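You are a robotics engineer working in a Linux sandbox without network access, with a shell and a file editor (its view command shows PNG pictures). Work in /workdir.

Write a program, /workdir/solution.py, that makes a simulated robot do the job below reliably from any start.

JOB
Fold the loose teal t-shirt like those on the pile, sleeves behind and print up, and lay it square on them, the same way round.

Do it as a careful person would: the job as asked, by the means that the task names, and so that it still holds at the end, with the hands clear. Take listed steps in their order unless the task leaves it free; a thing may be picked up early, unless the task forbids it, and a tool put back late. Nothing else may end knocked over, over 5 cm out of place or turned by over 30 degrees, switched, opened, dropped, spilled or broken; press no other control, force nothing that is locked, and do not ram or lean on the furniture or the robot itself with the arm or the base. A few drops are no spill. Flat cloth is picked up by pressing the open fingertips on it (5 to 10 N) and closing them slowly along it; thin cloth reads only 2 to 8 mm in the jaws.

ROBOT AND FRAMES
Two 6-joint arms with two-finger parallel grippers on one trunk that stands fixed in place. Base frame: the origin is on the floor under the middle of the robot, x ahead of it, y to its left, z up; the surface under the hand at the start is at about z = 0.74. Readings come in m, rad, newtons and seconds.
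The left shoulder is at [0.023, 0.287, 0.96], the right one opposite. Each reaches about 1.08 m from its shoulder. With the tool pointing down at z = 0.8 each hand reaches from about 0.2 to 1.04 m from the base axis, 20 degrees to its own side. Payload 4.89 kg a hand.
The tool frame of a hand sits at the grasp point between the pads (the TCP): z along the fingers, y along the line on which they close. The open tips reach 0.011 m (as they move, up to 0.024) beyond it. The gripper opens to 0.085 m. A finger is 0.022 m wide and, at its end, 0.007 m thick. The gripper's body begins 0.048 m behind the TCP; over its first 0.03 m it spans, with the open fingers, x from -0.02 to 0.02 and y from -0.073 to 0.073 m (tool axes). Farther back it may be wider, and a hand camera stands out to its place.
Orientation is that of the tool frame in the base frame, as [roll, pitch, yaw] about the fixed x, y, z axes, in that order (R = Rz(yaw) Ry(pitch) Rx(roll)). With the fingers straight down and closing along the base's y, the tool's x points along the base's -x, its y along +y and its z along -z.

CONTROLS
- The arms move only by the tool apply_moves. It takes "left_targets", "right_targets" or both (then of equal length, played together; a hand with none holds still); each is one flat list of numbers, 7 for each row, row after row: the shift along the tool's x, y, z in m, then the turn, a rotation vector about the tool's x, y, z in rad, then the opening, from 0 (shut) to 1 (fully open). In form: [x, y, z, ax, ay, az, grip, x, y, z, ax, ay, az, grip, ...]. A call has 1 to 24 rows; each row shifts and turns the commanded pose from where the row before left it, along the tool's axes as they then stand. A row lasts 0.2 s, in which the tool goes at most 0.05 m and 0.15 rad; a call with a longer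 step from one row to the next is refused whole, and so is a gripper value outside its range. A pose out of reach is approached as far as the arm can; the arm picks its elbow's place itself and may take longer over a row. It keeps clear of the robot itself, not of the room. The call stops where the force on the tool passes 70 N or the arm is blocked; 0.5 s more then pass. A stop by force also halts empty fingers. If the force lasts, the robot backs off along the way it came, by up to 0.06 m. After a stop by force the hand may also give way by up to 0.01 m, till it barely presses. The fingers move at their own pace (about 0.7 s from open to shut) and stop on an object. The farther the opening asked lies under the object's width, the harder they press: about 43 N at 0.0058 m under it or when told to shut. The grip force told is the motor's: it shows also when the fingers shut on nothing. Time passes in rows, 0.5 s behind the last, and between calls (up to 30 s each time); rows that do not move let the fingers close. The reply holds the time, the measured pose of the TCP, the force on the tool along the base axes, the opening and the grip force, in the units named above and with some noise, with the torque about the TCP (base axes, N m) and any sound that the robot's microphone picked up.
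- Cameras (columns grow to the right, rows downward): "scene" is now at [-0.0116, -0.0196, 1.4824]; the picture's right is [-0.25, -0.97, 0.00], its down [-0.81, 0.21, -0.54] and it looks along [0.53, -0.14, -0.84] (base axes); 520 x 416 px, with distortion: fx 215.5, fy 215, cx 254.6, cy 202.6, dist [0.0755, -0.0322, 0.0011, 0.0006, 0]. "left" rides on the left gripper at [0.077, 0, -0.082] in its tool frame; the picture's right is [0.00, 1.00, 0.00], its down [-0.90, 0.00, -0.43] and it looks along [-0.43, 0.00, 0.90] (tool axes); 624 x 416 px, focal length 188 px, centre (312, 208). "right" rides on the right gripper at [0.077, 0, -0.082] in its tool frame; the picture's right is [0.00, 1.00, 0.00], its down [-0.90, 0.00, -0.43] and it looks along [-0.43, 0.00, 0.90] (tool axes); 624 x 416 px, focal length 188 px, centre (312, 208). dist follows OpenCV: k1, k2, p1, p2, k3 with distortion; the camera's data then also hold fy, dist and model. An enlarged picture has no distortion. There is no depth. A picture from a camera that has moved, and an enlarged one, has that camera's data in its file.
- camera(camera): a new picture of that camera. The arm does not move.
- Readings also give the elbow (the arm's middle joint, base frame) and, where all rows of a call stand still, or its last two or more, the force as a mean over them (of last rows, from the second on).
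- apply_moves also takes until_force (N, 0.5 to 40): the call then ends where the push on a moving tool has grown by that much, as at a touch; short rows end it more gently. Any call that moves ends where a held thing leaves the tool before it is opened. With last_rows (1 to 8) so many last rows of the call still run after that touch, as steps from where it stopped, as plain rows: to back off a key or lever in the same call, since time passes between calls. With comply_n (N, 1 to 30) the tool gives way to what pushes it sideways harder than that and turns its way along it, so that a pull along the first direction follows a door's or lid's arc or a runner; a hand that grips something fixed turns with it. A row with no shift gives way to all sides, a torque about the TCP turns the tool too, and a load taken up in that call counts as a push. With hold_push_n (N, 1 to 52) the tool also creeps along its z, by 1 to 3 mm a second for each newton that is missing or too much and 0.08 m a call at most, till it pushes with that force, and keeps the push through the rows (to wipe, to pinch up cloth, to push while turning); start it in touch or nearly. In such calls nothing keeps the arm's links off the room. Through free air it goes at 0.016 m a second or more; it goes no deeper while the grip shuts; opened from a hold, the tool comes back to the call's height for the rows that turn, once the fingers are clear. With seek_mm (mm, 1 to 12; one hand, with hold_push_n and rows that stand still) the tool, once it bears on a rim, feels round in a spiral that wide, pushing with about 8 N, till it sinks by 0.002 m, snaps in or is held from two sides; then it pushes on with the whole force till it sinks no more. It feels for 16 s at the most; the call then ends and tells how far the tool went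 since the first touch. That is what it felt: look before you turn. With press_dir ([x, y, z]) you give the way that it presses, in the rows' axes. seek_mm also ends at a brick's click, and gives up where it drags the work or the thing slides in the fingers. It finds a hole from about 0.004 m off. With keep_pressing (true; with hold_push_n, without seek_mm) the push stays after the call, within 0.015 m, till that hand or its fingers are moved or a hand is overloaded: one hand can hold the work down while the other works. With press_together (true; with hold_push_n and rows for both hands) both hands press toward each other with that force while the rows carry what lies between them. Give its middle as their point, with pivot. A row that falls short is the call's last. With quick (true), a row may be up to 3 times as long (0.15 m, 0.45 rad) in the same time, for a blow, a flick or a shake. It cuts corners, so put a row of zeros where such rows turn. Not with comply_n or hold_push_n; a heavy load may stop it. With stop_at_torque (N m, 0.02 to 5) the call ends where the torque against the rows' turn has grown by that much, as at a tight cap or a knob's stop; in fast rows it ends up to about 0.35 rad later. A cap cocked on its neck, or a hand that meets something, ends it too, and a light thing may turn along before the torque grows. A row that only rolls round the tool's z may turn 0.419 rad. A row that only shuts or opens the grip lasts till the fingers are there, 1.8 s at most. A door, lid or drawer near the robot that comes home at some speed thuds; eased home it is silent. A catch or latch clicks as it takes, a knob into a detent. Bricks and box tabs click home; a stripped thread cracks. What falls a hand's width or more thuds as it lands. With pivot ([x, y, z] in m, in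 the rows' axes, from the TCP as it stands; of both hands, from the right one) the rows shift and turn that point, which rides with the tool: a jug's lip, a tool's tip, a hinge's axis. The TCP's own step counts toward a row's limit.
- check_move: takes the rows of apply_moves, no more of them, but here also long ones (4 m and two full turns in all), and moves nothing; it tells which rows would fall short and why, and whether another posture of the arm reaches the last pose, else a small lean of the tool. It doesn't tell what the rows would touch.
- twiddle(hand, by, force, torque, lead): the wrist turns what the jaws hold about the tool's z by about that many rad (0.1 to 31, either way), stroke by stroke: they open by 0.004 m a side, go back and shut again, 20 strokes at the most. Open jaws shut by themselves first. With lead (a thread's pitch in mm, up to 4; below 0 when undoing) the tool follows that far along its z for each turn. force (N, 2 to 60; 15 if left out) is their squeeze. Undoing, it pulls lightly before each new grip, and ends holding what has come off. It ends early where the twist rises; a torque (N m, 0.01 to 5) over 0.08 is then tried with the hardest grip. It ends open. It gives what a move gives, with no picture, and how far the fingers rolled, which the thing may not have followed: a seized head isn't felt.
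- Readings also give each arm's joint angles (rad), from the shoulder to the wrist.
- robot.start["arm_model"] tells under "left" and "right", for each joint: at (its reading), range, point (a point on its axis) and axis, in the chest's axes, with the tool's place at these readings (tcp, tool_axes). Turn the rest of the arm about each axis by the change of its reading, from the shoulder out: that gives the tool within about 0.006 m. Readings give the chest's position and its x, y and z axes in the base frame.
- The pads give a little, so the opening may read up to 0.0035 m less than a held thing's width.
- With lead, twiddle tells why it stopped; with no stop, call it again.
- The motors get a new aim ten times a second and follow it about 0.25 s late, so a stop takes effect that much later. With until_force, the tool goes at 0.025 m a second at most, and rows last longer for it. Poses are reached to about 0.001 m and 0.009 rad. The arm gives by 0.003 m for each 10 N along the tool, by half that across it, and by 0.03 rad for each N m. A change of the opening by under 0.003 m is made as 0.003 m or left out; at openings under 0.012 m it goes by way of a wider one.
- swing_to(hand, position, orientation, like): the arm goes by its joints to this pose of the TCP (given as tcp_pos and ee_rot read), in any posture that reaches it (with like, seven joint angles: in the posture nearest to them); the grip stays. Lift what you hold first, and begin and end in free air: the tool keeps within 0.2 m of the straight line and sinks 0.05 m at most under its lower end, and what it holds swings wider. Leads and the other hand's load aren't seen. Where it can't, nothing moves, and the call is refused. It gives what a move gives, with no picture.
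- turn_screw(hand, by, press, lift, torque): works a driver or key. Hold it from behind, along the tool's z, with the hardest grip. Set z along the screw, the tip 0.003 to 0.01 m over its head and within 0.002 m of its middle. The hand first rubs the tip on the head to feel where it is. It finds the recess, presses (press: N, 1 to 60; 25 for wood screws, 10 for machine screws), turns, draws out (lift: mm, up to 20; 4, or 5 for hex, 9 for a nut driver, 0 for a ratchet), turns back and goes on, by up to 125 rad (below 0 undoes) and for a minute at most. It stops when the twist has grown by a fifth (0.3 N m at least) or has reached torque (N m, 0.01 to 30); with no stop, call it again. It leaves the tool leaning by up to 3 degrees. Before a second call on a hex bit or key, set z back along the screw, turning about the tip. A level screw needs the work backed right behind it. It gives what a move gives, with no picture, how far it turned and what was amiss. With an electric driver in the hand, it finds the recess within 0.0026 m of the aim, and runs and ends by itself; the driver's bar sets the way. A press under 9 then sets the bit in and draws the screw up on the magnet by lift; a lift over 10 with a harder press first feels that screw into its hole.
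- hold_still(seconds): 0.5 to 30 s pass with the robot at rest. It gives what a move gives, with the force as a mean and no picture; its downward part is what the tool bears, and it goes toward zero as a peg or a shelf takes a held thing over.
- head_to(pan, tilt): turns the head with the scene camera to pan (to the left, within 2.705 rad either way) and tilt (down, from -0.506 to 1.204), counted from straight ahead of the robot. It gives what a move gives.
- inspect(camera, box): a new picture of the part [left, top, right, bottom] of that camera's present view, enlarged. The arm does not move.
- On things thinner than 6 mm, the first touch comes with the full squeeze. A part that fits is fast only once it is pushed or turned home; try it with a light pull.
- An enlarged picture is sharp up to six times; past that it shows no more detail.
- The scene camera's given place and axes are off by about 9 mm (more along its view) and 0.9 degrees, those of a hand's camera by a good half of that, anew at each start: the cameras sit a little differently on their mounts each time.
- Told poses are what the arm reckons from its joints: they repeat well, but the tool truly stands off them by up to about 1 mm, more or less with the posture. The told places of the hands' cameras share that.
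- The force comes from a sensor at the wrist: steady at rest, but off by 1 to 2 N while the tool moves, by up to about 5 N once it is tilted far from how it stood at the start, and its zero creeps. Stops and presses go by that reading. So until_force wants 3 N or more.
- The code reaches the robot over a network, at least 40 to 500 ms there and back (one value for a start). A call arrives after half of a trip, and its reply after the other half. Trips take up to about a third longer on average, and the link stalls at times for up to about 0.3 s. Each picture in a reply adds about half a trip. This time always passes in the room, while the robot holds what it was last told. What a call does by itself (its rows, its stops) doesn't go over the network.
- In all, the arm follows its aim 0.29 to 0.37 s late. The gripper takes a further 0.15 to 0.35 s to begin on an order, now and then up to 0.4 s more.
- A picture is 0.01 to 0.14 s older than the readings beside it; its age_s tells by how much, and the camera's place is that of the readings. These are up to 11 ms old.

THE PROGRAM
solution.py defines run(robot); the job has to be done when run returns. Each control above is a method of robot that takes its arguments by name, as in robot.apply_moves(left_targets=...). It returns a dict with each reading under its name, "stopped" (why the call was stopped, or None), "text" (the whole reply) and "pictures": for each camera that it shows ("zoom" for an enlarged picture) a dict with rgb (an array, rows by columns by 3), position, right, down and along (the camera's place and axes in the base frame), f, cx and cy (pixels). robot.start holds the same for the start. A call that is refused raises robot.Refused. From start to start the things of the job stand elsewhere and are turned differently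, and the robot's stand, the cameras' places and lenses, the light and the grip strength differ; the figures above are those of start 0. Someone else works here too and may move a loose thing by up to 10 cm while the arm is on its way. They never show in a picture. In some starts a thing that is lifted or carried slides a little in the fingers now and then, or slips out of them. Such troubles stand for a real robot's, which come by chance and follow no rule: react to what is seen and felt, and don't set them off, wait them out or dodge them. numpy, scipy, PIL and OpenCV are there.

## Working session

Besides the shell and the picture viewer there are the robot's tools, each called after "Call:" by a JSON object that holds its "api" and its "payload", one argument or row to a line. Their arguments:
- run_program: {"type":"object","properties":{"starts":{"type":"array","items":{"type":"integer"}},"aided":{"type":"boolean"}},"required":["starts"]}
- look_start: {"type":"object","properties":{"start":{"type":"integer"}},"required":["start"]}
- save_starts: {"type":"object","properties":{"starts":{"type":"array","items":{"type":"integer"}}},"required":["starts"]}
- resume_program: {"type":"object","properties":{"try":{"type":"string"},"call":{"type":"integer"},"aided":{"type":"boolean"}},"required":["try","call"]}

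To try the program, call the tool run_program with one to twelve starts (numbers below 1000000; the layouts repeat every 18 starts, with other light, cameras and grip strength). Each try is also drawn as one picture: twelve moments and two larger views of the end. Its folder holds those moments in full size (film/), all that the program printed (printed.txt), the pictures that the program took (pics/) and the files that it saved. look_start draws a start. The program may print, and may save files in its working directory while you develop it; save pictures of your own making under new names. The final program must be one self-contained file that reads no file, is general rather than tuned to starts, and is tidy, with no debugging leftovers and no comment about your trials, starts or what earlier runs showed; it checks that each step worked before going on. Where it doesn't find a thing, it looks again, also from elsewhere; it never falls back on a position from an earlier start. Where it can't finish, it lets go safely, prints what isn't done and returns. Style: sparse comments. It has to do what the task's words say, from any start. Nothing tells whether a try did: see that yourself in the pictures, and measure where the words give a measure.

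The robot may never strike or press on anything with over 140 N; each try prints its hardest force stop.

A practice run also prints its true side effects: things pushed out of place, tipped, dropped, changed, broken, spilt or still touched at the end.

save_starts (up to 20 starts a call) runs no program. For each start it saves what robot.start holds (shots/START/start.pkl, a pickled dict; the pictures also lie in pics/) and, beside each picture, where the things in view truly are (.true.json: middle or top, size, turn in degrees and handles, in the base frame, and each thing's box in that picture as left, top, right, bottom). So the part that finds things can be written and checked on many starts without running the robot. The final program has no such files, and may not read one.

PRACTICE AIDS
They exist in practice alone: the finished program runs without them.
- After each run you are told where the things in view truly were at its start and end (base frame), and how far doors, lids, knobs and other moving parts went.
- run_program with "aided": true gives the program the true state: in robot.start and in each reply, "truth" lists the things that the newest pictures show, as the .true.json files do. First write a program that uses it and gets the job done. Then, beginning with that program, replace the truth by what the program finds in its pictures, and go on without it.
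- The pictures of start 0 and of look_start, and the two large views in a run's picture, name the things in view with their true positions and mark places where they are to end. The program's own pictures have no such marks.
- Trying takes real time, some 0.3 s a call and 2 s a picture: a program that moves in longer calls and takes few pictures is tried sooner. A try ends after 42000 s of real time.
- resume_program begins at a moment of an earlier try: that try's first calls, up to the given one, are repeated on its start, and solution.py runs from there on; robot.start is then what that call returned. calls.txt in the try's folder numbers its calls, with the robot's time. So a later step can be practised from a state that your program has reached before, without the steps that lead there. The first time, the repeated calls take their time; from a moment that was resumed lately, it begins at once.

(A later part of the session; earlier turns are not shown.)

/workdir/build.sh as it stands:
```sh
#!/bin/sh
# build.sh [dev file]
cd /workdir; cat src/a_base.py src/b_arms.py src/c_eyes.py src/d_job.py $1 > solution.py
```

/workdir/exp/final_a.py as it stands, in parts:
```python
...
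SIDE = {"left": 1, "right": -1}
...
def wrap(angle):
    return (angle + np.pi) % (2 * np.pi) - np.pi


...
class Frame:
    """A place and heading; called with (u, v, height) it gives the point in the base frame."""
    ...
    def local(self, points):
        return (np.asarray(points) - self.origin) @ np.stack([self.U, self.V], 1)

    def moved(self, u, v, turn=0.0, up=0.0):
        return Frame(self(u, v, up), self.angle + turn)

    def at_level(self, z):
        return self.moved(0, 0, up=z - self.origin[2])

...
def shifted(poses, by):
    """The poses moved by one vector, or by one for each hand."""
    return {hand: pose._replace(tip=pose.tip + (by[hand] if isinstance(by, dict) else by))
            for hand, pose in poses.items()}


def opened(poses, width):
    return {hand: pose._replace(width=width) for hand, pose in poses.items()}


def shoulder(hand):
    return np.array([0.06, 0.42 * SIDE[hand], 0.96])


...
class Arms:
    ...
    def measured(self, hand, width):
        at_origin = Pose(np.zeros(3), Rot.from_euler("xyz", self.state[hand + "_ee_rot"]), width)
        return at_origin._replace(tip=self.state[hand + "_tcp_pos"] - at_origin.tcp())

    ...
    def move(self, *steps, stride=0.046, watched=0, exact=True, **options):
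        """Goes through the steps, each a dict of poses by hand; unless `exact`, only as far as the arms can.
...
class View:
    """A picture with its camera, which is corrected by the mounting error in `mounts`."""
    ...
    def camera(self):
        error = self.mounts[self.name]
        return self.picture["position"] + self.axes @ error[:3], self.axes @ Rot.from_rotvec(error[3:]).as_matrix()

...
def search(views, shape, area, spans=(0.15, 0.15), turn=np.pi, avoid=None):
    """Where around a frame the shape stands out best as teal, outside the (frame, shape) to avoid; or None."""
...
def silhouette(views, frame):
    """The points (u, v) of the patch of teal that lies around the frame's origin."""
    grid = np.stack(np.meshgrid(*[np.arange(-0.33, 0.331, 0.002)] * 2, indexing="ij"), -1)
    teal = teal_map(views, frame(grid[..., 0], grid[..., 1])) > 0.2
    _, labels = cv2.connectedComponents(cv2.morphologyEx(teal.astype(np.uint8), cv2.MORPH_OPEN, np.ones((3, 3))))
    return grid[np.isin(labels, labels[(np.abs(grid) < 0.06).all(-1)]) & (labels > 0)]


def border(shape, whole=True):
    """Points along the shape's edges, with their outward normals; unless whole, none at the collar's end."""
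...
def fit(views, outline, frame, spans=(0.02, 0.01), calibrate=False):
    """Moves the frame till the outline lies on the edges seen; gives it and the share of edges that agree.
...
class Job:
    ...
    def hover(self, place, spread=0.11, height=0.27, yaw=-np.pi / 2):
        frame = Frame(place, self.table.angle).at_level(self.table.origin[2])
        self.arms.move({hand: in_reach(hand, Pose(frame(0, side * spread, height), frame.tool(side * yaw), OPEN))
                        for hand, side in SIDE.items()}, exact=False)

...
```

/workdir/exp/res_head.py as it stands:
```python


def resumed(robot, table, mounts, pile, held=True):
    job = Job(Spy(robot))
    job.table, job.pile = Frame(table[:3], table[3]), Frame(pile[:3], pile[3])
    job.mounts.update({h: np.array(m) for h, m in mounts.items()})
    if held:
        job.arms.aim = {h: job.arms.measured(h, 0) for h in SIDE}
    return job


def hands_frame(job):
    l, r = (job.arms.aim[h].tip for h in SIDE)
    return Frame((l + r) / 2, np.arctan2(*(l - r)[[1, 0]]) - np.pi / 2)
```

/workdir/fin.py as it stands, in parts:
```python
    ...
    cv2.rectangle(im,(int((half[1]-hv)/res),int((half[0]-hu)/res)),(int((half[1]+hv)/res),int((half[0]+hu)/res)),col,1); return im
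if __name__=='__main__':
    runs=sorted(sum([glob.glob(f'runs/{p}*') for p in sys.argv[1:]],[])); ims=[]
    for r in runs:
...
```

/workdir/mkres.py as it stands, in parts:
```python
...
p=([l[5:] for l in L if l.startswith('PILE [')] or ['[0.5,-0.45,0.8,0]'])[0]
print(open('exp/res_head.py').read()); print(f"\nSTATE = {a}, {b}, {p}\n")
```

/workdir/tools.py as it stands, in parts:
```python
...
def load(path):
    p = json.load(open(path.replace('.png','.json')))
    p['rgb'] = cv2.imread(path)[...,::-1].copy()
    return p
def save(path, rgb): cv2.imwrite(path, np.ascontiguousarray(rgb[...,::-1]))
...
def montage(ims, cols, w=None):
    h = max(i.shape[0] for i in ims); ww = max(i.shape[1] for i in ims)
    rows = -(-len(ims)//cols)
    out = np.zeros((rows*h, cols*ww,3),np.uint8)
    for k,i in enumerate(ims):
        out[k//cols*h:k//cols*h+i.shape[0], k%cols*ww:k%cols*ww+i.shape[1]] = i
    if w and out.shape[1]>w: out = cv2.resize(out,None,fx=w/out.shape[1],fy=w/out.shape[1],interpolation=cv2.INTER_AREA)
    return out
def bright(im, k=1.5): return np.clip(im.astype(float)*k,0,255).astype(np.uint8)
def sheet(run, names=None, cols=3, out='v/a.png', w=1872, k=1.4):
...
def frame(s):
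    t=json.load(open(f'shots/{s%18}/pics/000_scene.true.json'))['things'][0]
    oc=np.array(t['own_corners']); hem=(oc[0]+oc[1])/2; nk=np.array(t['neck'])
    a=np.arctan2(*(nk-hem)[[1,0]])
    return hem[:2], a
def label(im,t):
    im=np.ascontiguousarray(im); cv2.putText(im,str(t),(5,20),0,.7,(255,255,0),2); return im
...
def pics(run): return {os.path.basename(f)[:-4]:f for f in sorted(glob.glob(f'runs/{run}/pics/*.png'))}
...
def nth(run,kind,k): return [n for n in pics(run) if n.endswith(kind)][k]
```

View /workdir/v/a.png

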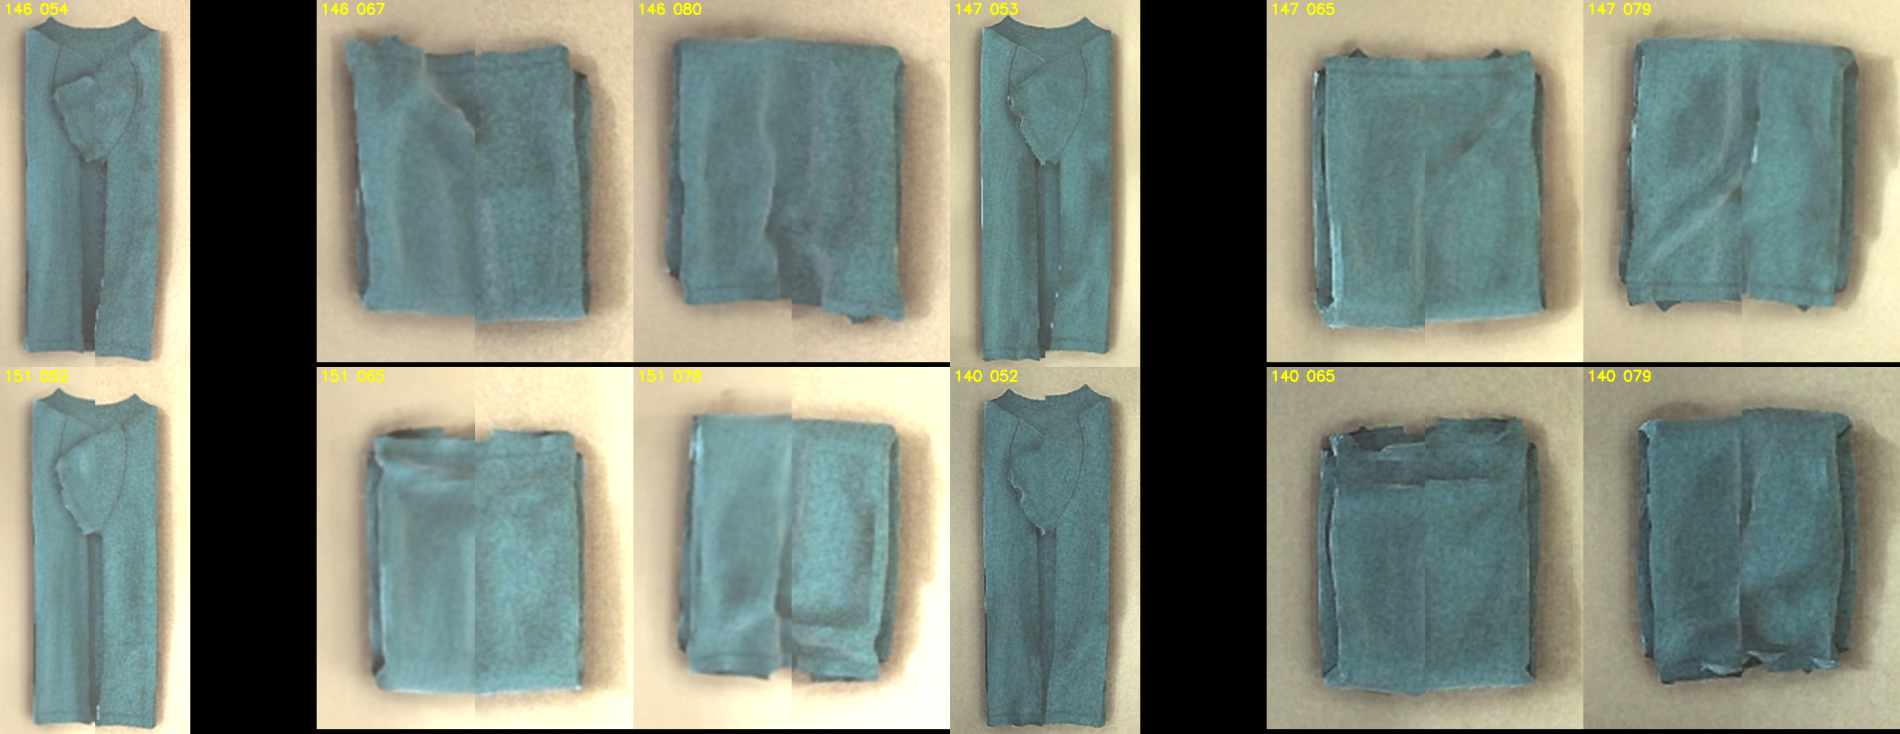

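```bash
cd /workdir && cat mkres.py; cat exp/r1.py | head -60; cat > exp/r2.py <<'EOF'


def run(robot):
    job = Job(robot)
    A = job.arms
    s = robot.start
    def show(tag):
        st = A.state
        print(tag, *[f"{h[0]} p={st[h+'_tcp_pos']} w={st[h+'_gripper_width']} F={st[h+'_ft_force']}" for h in SIDE], st.get("stopped"))
        for c in SIDE:
            out = robot.camera(camera=c)
        t = [x for x in out.get("truth") or [] if "own_corners" in x]
        if t:
            print("   own", [(F.local(p) * 1000).round().tolist() + [round(p[2] - .74, 3)] for p in t[0]["own_corners"]], "neck", (F.local(t[0]["neck"]) * 1000).round())
    l, r = A.aim["left"].tip, A.aim["right"].tip
    d = l - r
    F = Frame((l + r) / 2, np.arctan2(d[1], d[0]) - np.pi / 2).moved(-0.204, 0).at_level(0.74)
    print(F.origin, F.angle, np.linalg.norm(d))
    A.aim = {h: A.measured(h, 0) for h in SIDE}
    show("held")
    base = opened(A.aim, 0.025)
    A.move(*[base] * 3); show("open")
    A.move(shifted(base, 0.011 * F.U), shifted(base, 0.0225 * F.U)); show("half")
    A.move(shifted(base, 0.034 * F.U), shifted(base, 0.045 * F.U)); show("swept")
    A.move(shifted(base, 0.045 * F.U + 0.09 * Z)); show("up")
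    job.table = F
    job.hover(F(0.125, 0)); show("above")
EOF
./build.sh exp/r2.py
```

```text
import sys,re
L=open(f'runs/{sys.argv[1]}/log.txt').read().split('\n')
a,b=[l for l in L if l.startswith('SURVEY')][0][7:].split(' MOUNTS ')
p=([l[5:] for l in L if l.startswith('PILE [')] or ['[0.5,-0.45,0.8,0]'])[0]
print(open('exp/res_head.py').read()); print(f"\nSTATE = {a}, {b}, {p}\n")

def run(robot):
    job = resumed(robot, *STATE)
    job.lay_down(*job.bring_over(hands_frame(job), np.zeros((2, 2))))
    try:
        job.check()
    except GiveUp as e:
        log(e)
```

Call:
{"api": "resume_program", "payload": {
  "try": "018_start146",
  "call": 49,
  "aided": true
}}

```text
start 146: the program ran to its end; ended at 119 s after 17 calls; force stops 0; side effects: none; picture: runs/019_start146/film.png
truly, at the start (base frame, m): teal recital t-shirt middle [0.591, 0.088, 0.742], its own corners (two of the hem, then the upper outer ends) [[0.351, -0.119, 0.742], [0.314, 0.244, 0.743], [0.69, 0.374, 0.743], [0.745, -0.172, 0.743]], the middle of its top edge [0.814, 0.11, 0.742], 100% lying open; folded recital t-shirt middle [0.487, -0.368, 0.792], turned -115.0 degrees; folded recital t-shirt middle [0.486, -0.374, 0.771], turned -114.0 degrees; folded recital t-shirt middle [0.494, -0.369, 0.75], turned -116.0 degrees
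truly, at the end (base frame, m): teal recital t-shirt middle [0.694, 0.097, 0.752], its own corners (two of the hem, then the upper outer ends) [[0.819, 0.097, 0.742], [0.816, 0.174, 0.742], [0.713, 0.036, 0.751], [0.709, 0.155, 0.75]], the middle of its top edge [0.808, 0.109, 0.742], 27% lying open
[0.57700909 0.08869904 0.74      ] 0.08031799040570808 0.15002084769347895
held l p=[0.7745, 0.1798, 0.7814] w=0.0044 F=[0.1, 0.2, 1.4] r p=[0.7864, 0.0304, 0.7808] w=0.0032 F=[-0.1, 0.0, 1.6] None
   own [[240.0, -22.0, 0.016], [236.0, 45.0, 0.01], [131.0, -63.0, 0.011], [138.0, 54.0, 0.009]] neck [232.   2.]
open l p=[0.7738, 0.1799, 0.78] w=0.0252 F=[0.2, 0.0, 0.0] r p=[0.7863, 0.0299, 0.7801] w=0.0252 F=[-0.2, 0.1, 0.5] None
   own [[241.0, -19.0, 0.007], [237.0, 44.0, 0.005], [131.0, -63.0, 0.012], [137.0, 55.0, 0.009]] neck [232.   2.]
half l p=[0.7962, 0.1813, 0.7803] w=0.0252 F=[0.0, -0.2, 0.3] r p=[0.8088, 0.0319, 0.7804] w=0.0256 F=[-0.7, 0.3, 0.0] None
   own [[242.0, -13.0, 0.002], [238.0, 43.0, 0.005], [131.0, -63.0, 0.011], [138.0, 54.0, 0.009]] neck [232.   2.]
swept l p=[0.8187, 0.1835, 0.7801] w=0.0252 F=[-0.8, 0.3, 0.3] r p=[0.8313, 0.0334, 0.7799] w=0.0252 F=[-0.3, 0.6, 0.2] None
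   own [[242.0, -12.0, 0.002], [239.0, 44.0, 0.004], [131.0, -63.0, 0.011], [138.0, 54.0, 0.009]] neck [232.   2.]
up l p=[0.8182, 0.1833, 0.8703] w=0.0252 F=[-0.1, 0.6, -0.4] r p=[0.832, 0.033, 0.8695] w=0.0252 F=[-0.3, 0.2, -0.9] None
   own [[242.0, -11.0, 0.002], [245.0, 66.0, 0.002], [131.0, -63.0, 0.011], [137.0, 55.0, 0.01]] neck [232.   2.]
above l p=[0.6909, 0.2089, 1.0201] w=0.0852 F=[-0.5, 0.2, 0.0] r p=[0.7107, -0.0118, 1.0203] w=0.0852 F=[-0.4, 0.5, 0.9] None
   own [[242.0, -11.0, 0.002], [245.0, 66.0, 0.002], [131.0, -63.0, 0.011], [137.0, 55.0, 0.01]] neck [232.   2.]
```

```bash
cd /workdir && python3 -c "
from tools import *
print(list(pics('019_start146')))
sheet('019_start146',cols=4,w=1900,k=1.5)"
```

```text
['065_left', '066_right', '069_left', '070_right', '072_left', '074_right', '076_left', '077_right', '079_left', '081_right', '083_left', '084_right']
```

View /workdir/v/a.png

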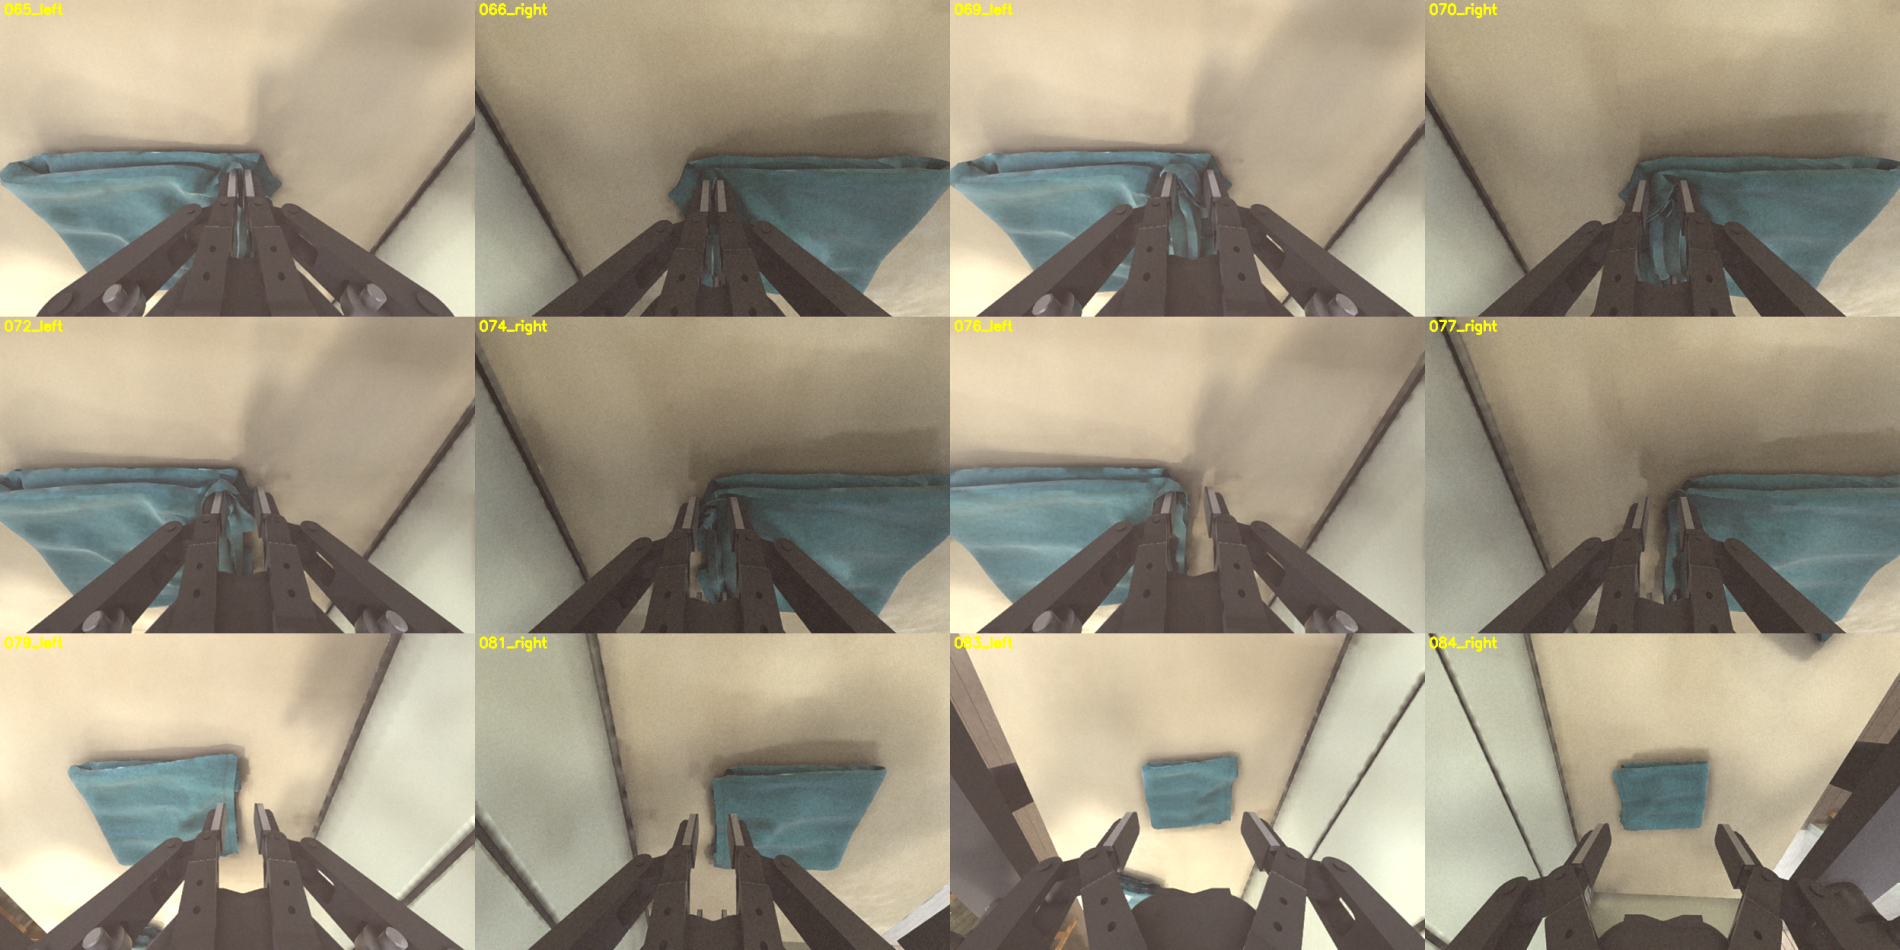

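```bash
cd /workdir && cat > exp/r3.py <<'EOF'


SWEEP = 0.07


def run(robot):
    job = Job(robot)
    A = job.arms
    def show(tag):
        st = A.state
        for c in SIDE:
            out = robot.camera(camera=c)
        t = [x for x in out.get("truth") or [] if "own_corners" in x]
        if t:
            print(tag, "own", [(F.local(p) * 1000).round().tolist() + [round(p[2] - .74, 3)] for p in t[0]["own_corners"][:2]], "top", round(t[0]["top_z"] - .74, 3), [(F.local(p) * 1000).round().tolist() for p in t[0]["corners"]])
    A.aim = {h: A.measured(h, 0) for h in SIDE}
    l, r = A.aim["left"].tip, A.aim["right"].tip
    d = l - r
    F = Frame((l + r) / 2, np.arctan2(d[1], d[0]) - np.pi / 2).moved(-0.204, 0).at_level(0.74)
    show("held")
    base = opened(A.aim, 0.025)
    steps = [base] * 3 + [shifted(base, s * F.U) for s in np.linspace(0, SWEEP, round(SWEEP / 0.0113) + 1)[1:]]
    A.move(*steps, shifted(steps[-1], 0.09 * Z), exact=False); show("up")
    job.table = F
    job.hover(F(0.125, 0)); show("above")
EOF
./build.sh exp/r3.py
```

```text
(no output)
```

Call:
{"api": "resume_program", "payload": {
  "try": "018_start146",
  "call": 49,
  "aided": true
}}

```text
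start 146: the program ran to its end; ended at 112 s after 8 calls; force stops 0; side effects: none; picture: runs/020_start146/film.png
truly, at the start (base frame, m): teal recital t-shirt middle [0.591, 0.088, 0.742], its own corners (two of the hem, then the upper outer ends) [[0.351, -0.119, 0.742], [0.314, 0.244, 0.743], [0.69, 0.374, 0.743], [0.745, -0.172, 0.743]], the middle of its top edge [0.814, 0.11, 0.742], 100% lying open; folded recital t-shirt middle [0.487, -0.368, 0.792], turned -115.0 degrees; folded recital t-shirt middle [0.486, -0.374, 0.771], turned -114.0 degrees; folded recital t-shirt middle [0.494, -0.369, 0.75], turned -116.0 degrees
truly, at the end (base frame, m): teal recital t-shirt middle [0.703, 0.101, 0.752], its own corners (two of the hem, then the upper outer ends) [[0.826, 0.096, 0.742], [0.835, 0.176, 0.742], [0.717, 0.039, 0.751], [0.719, 0.158, 0.75]], the middle of its top edge [0.816, 0.107, 0.742], 27% lying open
held own [[240.0, -22.0, 0.016], [236.0, 45.0, 0.01]] top 0.04 [[9.0, 88.0], [16.0, -104.0], [227.0, -93.0], [222.0, 96.0]]
up own [[249.0, -13.0, 0.002], [264.0, 66.0, 0.002]] top 0.038 [[28.0, 97.0], [19.0, -93.0], [254.0, -85.0], [265.0, 101.0]]
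above own [[249.0, -13.0, 0.002], [264.0, 66.0, 0.002]] top 0.038 [[28.0, 97.0], [19.0, -93.0], [254.0, -85.0], [265.0, 101.0]]
```

```bash
cd /workdir && python3 -c "
from tools import *
P=pics('019_start146')
ims=[label(cv2.resize(bright(load(P[n])['rgb'][170:340,220:400],1.7),None,fx=2.6,fy=2.6,interpolation=cv2.INTER_CUBIC),n) for n in ['065_left','069_left','072_left','076_left','066_right','070_right','074_right','077_right']]
save('v/a.png',montage(ims,4))"
```

```text
(no output)
```

View /workdir/v/a.png

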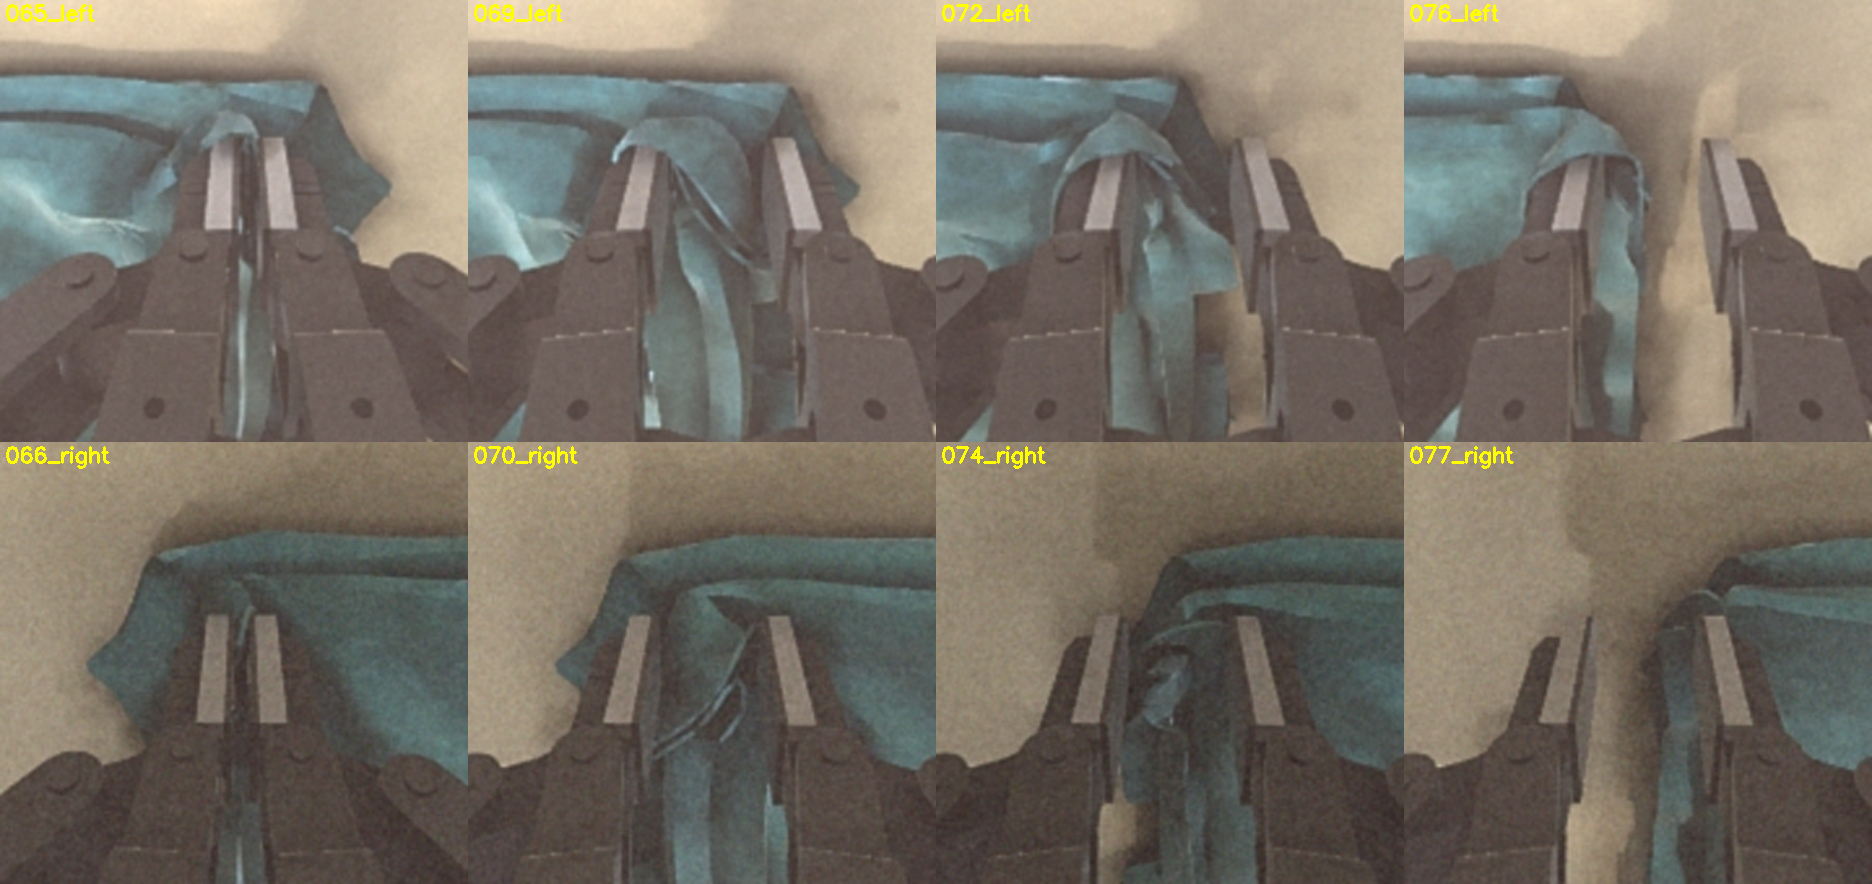

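```bash
cd /workdir && python3 - <<'EOF'
s=open('exp/r3.py').read()
a=s.index("    steps = [base] * 3"); b=s.index("    job.table = F")
s=s[:a]+'''    steps = [base] * 5 + [shifted(base, s * F.U) for s in np.linspace(0, 0.045, 10)[1:]]
    steps += [shifted(steps[-1], h * Z) for h in np.linspace(0, 0.032, 9)[1:]]
    A.move(*steps, shifted(steps[-1], 0.06 * Z), exact=False); show("up")
'''
open('exp/r4.py','w').write(s)
EOF
./build.sh exp/r4.py
```

```text
(no output)
```

Call:
{"api": "resume_program", "payload": {
  "try": "018_start146",
  "call": 49,
  "aided": true
}}

```text
start 146: the program ran to its end; ended at 111 s after 5 calls; force stops 0; side effects: none; picture: runs/021_start146/film.png
truly, at the start (base frame, m): teal recital t-shirt middle [0.591, 0.088, 0.742], its own corners (two of the hem, then the upper outer ends) [[0.351, -0.119, 0.742], [0.314, 0.244, 0.743], [0.69, 0.374, 0.743], [0.745, -0.172, 0.743]], the middle of its top edge [0.814, 0.11, 0.742], 100% lying open; folded recital t-shirt middle [0.487, -0.368, 0.792], turned -115.0 degrees; folded recital t-shirt middle [0.486, -0.374, 0.771], turned -114.0 degrees; folded recital t-shirt middle [0.494, -0.369, 0.75], turned -116.0 degrees
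truly, at the end (base frame, m): teal recital t-shirt middle [0.694, 0.097, 0.752], its own corners (two of the hem, then the upper outer ends) [[0.819, 0.097, 0.742], [0.823, 0.174, 0.742], [0.713, 0.036, 0.751], [0.709, 0.155, 0.75]], the middle of its top edge [0.808, 0.109, 0.742], 27% lying open
held own [[240.0, -22.0, 0.016], [236.0, 45.0, 0.01]] top 0.04 [[9.0, 88.0], [16.0, -104.0], [227.0, -93.0], [222.0, 96.0]]
up own [[242.0, -11.0, 0.002], [252.0, 65.0, 0.002]] top 0.038 [[11.0, 90.0], [16.0, -103.0], [246.0, -83.0], [238.0, 115.0]]
```

Call:
{"api": "resume_program", "payload": {
  "try": "018_start151",
  "call": 49,
  "aided": true
}}

```text
start 151: the program ran to its end; ended at 88 s after 5 calls; force stops 0; side effects: none; picture: runs/022_start151/film.png
truly, at the start (base frame, m): teal recital t-shirt middle [0.627, -0.046, 0.742], its own corners (two of the hem, then the upper outer ends) [[0.353, -0.206, 0.742], [0.383, 0.158, 0.743], [0.776, 0.217, 0.743], [0.73, -0.33, 0.743]], the middle of its top edge [0.85, -0.064, 0.742], 100% lying open; folded recital t-shirt middle [0.493, -0.503, 0.792], turned -67.0 degrees; folded recital t-shirt middle [0.499, -0.509, 0.771], turned -66.0 degrees; folded recital t-shirt middle [0.502, -0.5, 0.75], turned -69.0 degrees
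truly, at the end (base frame, m): teal recital t-shirt middle [0.728, -0.054, 0.752], its own corners (two of the hem, then the upper outer ends) [[0.857, -0.079, 0.742], [0.853, -0.02, 0.745], [0.736, -0.102, 0.755], [0.75, 0.008, 0.752]], the middle of its top edge [0.842, -0.065, 0.742], 25% lying open
held own [[235.0, -26.0, 0.032], [235.0, 52.0, 0.007]] top 0.041 [[10.0, -94.0], [230.0, -89.0], [227.0, 93.0], [12.0, 90.0]]
up own [[246.0, -15.0, 0.002], [237.0, 43.0, 0.005]] top 0.038 [[10.0, -94.0], [240.0, -88.0], [227.0, 94.0], [9.0, 87.0]]
```

```bash
cd /workdir; ls -la --time-style=full-iso runs/021*/ runs/022*/ | grep -v "^total"
```

```text
runs/021_start146/:
drwxr-xr-x  4 agent agent   4096 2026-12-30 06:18:01.265351026 +0000 .
drwxr-xr-x 90 agent agent   4096 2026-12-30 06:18:43.105351026 +0000 ..
-rw-r--r--  1 agent agent   1061 1970-01-01 00:00:00.000000000 +0000 calls.txt
drwxr-xr-x  2 agent agent   4096 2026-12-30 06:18:01.253351026 +0000 film
-rw-r--r--  1 agent agent 773770 1970-01-01 00:00:00.000000000 +0000 film.png
drwxr-xr-x  2 agent agent   4096 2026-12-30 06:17:39.156578979 +0000 pics
-rw-r--r--  1 agent agent    250 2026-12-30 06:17:39.169351026 +0000 printed.txt
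-rw-r--r--  1 agent agent  40629 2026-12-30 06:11:02.873521850 +0000 solution.py

runs/022_start151/:
drwxr-xr-x  4 agent agent    4096 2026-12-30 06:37:47.365351026 +0000 .
drwxr-xr-x 90 agent agent    4096 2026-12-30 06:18:43.105351026 +0000 ..
-rw-r--r--  1 agent agent    1053 1970-01-01 00:00:00.000000000 +0000 calls.txt
drwxr-xr-x  2 agent agent    4096 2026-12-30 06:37:47.329351026 +0000 film
-rw-r--r--  1 agent agent 1122174 1970-01-01 00:00:00.000000000 +0000 film.png
drwxr-xr-x  2 agent agent    4096 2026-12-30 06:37:33.385351026 +0000 pics
-rw-r--r--  1 agent agent     249 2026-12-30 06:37:33.421351026 +0000 printed.txt
-rw-r--r--  1 agent agent   40629 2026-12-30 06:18:43.116111493 +0000 solution.py
```

```bash
cd /workdir && ./build.sh && cat > offl.py <<'EOF'
"""redo the survey's calibration and the sightings of a run from its pictures"""
import sys
from tools import *
import rv
X=type('X',(),rv.X)
def pairs(r):
    P=list(pics(r)); out=[]
    for a,b in zip(P,P[1:]):
        if a.endswith('left') and b.endswith('right') and not a.startswith('000'): out.append((a,b))
    return out
def views(r,pair,m): return [X.View(load(pics(r)[n]),n.split('_')[1],m) for n in pair]
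def calib(r):
    s=int(r.split('start')[1]); hem,a=frame(s); F=X.Frame([*hem,.743],a).moved(.25,0); m={k:np.zeros(6) for k in('scene','left','right')}
    V=sum([views(r,p,m) for p in pairs(r)[:3]],[])
    F,share=X.fit(V,X.border(X.SHIRT),F,(.025,.012,.005),calibrate=True)
    return F,m
def sight(r,k,F,m,shape,h):
    V=views(r,pairs(r)[k],m); G=X.search(V,shape,F.at_level(.74+h),turn=.9); G,share=X.fit(V,X.border(shape,whole=False),G)
    return G,X.silhouette(V,G),V
def span(c,u):
    v=c[abs(c[:,0]-u)<.005,1]; return '%4.0f %4.0f'%(v.max()*1000,v.min()*1000) if len(v) else '   -    -'
if __name__=='__main__':
  for r in sorted(sum([glob.glob(f'runs/{p}*') for p in sys.argv[1:]],[])):
    r=os.path.basename(r); F,m=calib(r)
    G,c,_=sight(r,7,F,m,X.STRIP,.003)
    V=views(r,pairs(r)[9],m); c2=X.silhouette(V,G.moved(.12,0,up=.009))
    print(r[-3:],'strip off',(F.local(G.origin)*1000).round(),'%.1f'%np.degrees(X.wrap(G.angle-F.angle)),'| hem',span(c,-.235),'mid',span(c,0),'shoulder',span(c,.19),'| packet fold',span(c2,-.09),'end',span(c2,.09),'u %.0f %.0f'%(c2[:,0].min()*1000,c2[:,0].max()*1000),flush=True)
EOF
python3 offl.py 018 012
```

```text
120 strip off [-4.  2.] 1.2 | hem   88 -176 mid   92 -180 shoulder   96 -190 | packet fold   94 -100 end   90 -102 u -330 116
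123 strip off [-3.  4.] 1.1 | hem   86 -180 mid   94 -184 shoulder   96 -192 | packet fold   96 -106 end   94 -106 u -330 116
126 strip off [-3.  5.] 0.5 | hem   88 -178 mid   90 -180 shoulder   94 -190 | packet fold   90 -100 end   88  -98 u -330 116
127 strip off [-3.  2.] -0.1 | hem   86 -180 mid   92 -180 shoulder   96 -190 | packet fold   92 -102 end   92 -100 u -330 118
128 strip off [-1.  5.] 0.4 | hem   86 -182 mid   92 -182 shoulder   92 -192 | packet fold   84 -100 end   86  -98 u -330 116
129 strip off [-3.  6.] 0.4 | hem   84 -182 mid   90 -184 shoulder   96 -194 | packet fold   90 -102 end   90 -102 u -330 116
131 strip off [-2.  7.] 0.9 | hem   86 -180 mid   94 -184 shoulder   96 -194 | packet fold   94 -104 end   90 -106 u -330 116
133 strip off [-3.  1.] 0.7 | hem   84 -176 mid   90 -178 shoulder   98 -188 | packet fold   92 -102 end   90 -102 u -330 116
134 strip off [-2.  2.] 1.1 | hem   88 -176 mid   94 -178 shoulder   96 -186 | packet fold   96  -98 end   92 -100 u -330 114
135 strip off [-0.  0.] -0.5 | hem   86 -178 mid   94 -176 shoulder   98 -188 | packet fold   92  -98 end   94  -96 u -330 118
136 strip off [-3.  1.] -0.1 | hem   84 -180 mid   88 -178 shoulder   94 -190 | packet fold   92 -100 end   90  -96 u -330 118
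137 strip off [-3.  5.] 0.4 | hem   86 -180 mid   92 -182 shoulder   94 -192 | packet fold   92 -104 end   88 -102 u -330 118
140 strip off [-5.  1.] 0.1 | hem   90  -88 mid   92  -94 shoulder   94  -96 | packet fold   94  -96 end   94  -96 u -112 124
141 strip off [-5.  1.] -0.1 | hem   90  -90 mid   90  -96 shoulder   92  -96 | packet fold   98  -98 end   96  -98 u -118 118
142 strip off [-3.  2.] -0.3 | hem   92  -88 mid   94  -94 shoulder   96  -94 | packet fold   98  -96 end   96  -98 u -116 124
143 strip off [-4.  2.] -0.2 | hem   90  -88 mid   88  -94 shoulder   90  -92 | packet fold   94  -88 end   96  -90 u -114 124
144 strip off [-3.  2.] -1.4 | hem   88  -86 mid   92  -94 shoulder   96  -94 | packet fold   92  -96 end   98 -100 u -114 122
145 strip off [-4. -1.] 0.5 | hem   90  -88 mid   90  -96 shoulder   96  -94 | packet fold   94 -100 end   98  -96 u -118 122
146 strip off [-4.  1.] -0.6 | hem   94  -88 mid   92  -94 shoulder   96  -94 | packet fold   94 -100 end  102 -100 u -112 134
147 strip off [-5.  1.] -0.1 | hem   90  -88 mid   90  -94 shoulder   92  -96 | packet fold   94 -102 end   98  -98 u -114 122
148 strip off [-4.  0.] 0.1 | hem   94  -88 mid   94  -92 shoulder   96  -94 | packet fold   94  -94 end   94 -100 u -118 120
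149 strip off [-5.  2.] 0.5 | hem   84  -88 mid   90  -92 shoulder   92  -94 | packet fold   92  -90 end   96  -86 u -116 116
150 strip off [-2. -0.] -0.6 | hem   86  -84 mid   88  -92 shoulder   88  -92 | packet fold   94  -94 end   96 -100 u -120 116
151 strip off [-2.  0.] -0.0 | hem   90  -86 mid   92  -92 shoulder   94  -92 | packet fold   90  -94 end   94  -96 u -112 122
```

```bash
cd /workdir && cat > mkrel.py <<'EOF'
import sys
V={
'D1':'''    steps = [base] * 3 + [shifted(base, s * (0.045 * F.U + 0.022 * Z)) for s in (0.25, 0.5, 0.75, 1)]
''',
'D2':'''    steps = [base] * 3 + [shifted(base, u * F.U + h * Z) for u, h in ((-0.004, 0.006), (-0.01, 0.014), (-0.018, 0.024), (-0.03, 0.03), (-0.03, 0.01), (-0.02, 0.002), (-0.005, 0), (0.01, 0), (0.025, 0), (0.04, 0), (0.055, 0))]
''',
'D3':'''    steps = [base] * 3 + [shifted(base, {h: s * (0.045 * F.U - 0.014 * side * F.V) for h, side in SIDE.items()}) for s in (0.25, 0.5, 0.75, 1)]
''',
'D0':'''    steps = [base] * 3 + [shifted(base, s * 0.045 * F.U) for s in (0.25, 0.5, 0.75, 1)]
''',
}
s=open('exp/r3.py').read()
a=s.index("    steps = [base] * 3")
open('exp/r4.py','w').write(s[:a]+V[sys.argv[1]]+'''    A.move(*steps, shifted(steps[-1], 0.09 * Z), exact=False); show("up")
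''')
EOF
python3 mkrel.py D1 && ./build.sh exp/r4.py
```

```text
(no output)
```

Call:
{"api": "resume_program", "payload": {
  "try": "018_start146",
  "call": 49,
  "aided": true
}}

```text
start 146: the program ran to its end; ended at 108 s after 5 calls; force stops 0; side effects: none; picture: runs/023_start146/film.png
truly, at the start (base frame, m): teal recital t-shirt middle [0.591, 0.088, 0.742], its own corners (two of the hem, then the upper outer ends) [[0.351, -0.119, 0.742], [0.314, 0.244, 0.743], [0.69, 0.374, 0.743], [0.745, -0.172, 0.743]], the middle of its top edge [0.814, 0.11, 0.742], 100% lying open; folded recital t-shirt middle [0.487, -0.368, 0.792], turned -115.0 degrees; folded recital t-shirt middle [0.486, -0.374, 0.771], turned -114.0 degrees; folded recital t-shirt middle [0.494, -0.369, 0.75], turned -116.0 degrees
truly, at the end (base frame, m): teal recital t-shirt middle [0.692, 0.096, 0.752], its own corners (two of the hem, then the upper outer ends) [[0.818, 0.096, 0.742], [0.811, 0.151, 0.744], [0.713, 0.036, 0.752], [0.71, 0.154, 0.75]], the middle of its top edge [0.808, 0.109, 0.742], 26% lying open
held own [[240.0, -22.0, 0.016], [236.0, 45.0, 0.01]] top 0.04 [[9.0, 88.0], [16.0, -104.0], [227.0, -93.0], [222.0, 96.0]]
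up own [[241.0, -12.0, 0.002], [238.0, 43.0, 0.004]] top 0.04 [[8.0, 88.0], [15.0, -104.0], [242.0, -84.0], [235.0, 93.0]]
```

Call:
{"api": "resume_program", "payload": {
  "try": "018_start151",
  "call": 49,
  "aided": true
}}

```text
start 151: the program ran to its end; ended at 85 s after 5 calls; force stops 0; side effects: none; picture: runs/024_start151/film.png
truly, at the start (base frame, m): teal recital t-shirt middle [0.627, -0.046, 0.742], its own corners (two of the hem, then the upper outer ends) [[0.353, -0.206, 0.742], [0.383, 0.158, 0.743], [0.776, 0.217, 0.743], [0.73, -0.33, 0.743]], the middle of its top edge [0.85, -0.064, 0.742], 100% lying open; folded recital t-shirt middle [0.493, -0.503, 0.792], turned -67.0 degrees; folded recital t-shirt middle [0.499, -0.509, 0.771], turned -66.0 degrees; folded recital t-shirt middle [0.502, -0.5, 0.75], turned -69.0 degrees
truly, at the end (base frame, m): teal recital t-shirt middle [0.728, -0.055, 0.752], its own corners (two of the hem, then the upper outer ends) [[0.857, -0.079, 0.742], [0.854, -0.021, 0.745], [0.736, -0.102, 0.755], [0.75, 0.008, 0.753]], the middle of its top edge [0.841, -0.065, 0.742], 25% lying open
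held own [[235.0, -26.0, 0.032], [235.0, 52.0, 0.007]] top 0.041 [[10.0, -94.0], [230.0, -89.0], [227.0, 93.0], [12.0, 90.0]]
up own [[246.0, -15.0, 0.002], [238.0, 43.0, 0.005]] top 0.038 [[10.0, -94.0], [237.0, -86.0], [221.0, 93.0], [9.0, 87.0]]
```

Call:
{"api": "resume_program", "payload": {
  "try": "018_start140",
  "call": 49,
  "aided": true
}}

```text
start 140: the program ran to its end; ended at 86 s after 5 calls; force stops 0; side effects: none; picture: runs/025_start140/film.png
truly, at the start (base frame, m): teal recital t-shirt middle [0.508, 0.022, 0.742], its own corners (two of the hem, then the upper outer ends) [[0.244, -0.154, 0.742], [0.253, 0.21, 0.743], [0.642, 0.293, 0.743], [0.628, -0.256, 0.743]], the middle of its top edge [0.732, 0.016, 0.742], 100% lying open; folded recital t-shirt middle [0.467, -0.484, 0.792], turned -118.0 degrees; folded recital t-shirt middle [0.465, -0.487, 0.771], turned -117.0 degrees; folded recital t-shirt middle [0.473, -0.485, 0.75], turned -120.0 degrees
truly, at the end (base frame, m): teal recital t-shirt middle [0.608, 0.019, 0.752], its own corners (two of the hem, then the upper outer ends) [[0.738, 0.005, 0.742], [0.734, 0.052, 0.744], [0.625, -0.037, 0.751], [0.625, 0.082, 0.752]], the middle of its top edge [0.723, 0.016, 0.742], 26% lying open
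held own [[237.0, -25.0, 0.03], [238.0, 43.0, 0.012]] top 0.043 [[13.0, 91.0], [18.0, -97.0], [223.0, -96.0], [227.0, 96.0]]
up own [[246.0, -11.0, 0.002], [241.0, 36.0, 0.004]] top 0.043 [[13.0, 91.0], [17.0, -97.0], [241.0, -80.0], [233.0, 91.0]]
```

```bash
cd /workdir && cat > vrel.py <<'EOF'
import sys
from tools import *
ims=[]
for r in sys.argv[1:]:
    r=os.path.basename(glob.glob(f'runs/{r}*')[0]); P=pics(r)
    for k in('left','right'):
        ims.append(label(cv2.resize(bright(load(P[nth(r,k,-1)])['rgb'][130:340,70:330] if k=='left' else load(P[nth(r,k,-1)])['rgb'][130:340,294:554],1.6),None,fx=1.8,fy=1.8,interpolation=cv2.INTER_CUBIC),r))
save('v/a.png',montage(ims,4))
EOF
python3 vrel.py 021 023 022 024 025
```

```text
(no output)
```

View /workdir/v/a.png

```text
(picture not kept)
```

```bash
cd /workdir && python3 - <<'EOF'
s=open('mkrel.py').read()
s=s.replace("'D0':","""'D4':'''    steps = [base] * 3 + [shifted(base, s * 0.05 * F.U + s * s * 0.024 * Z) for s in (0.25, 0.5, 0.75, 1)]
''',
'D0':""")
open('mkrel.py','w').write(s)
EOF
python3 mkrel.py D4 && ./build.sh exp/r4.py; ls runs | tail -4
```

```text
022_start151
023_start146
024_start151
025_start140
```

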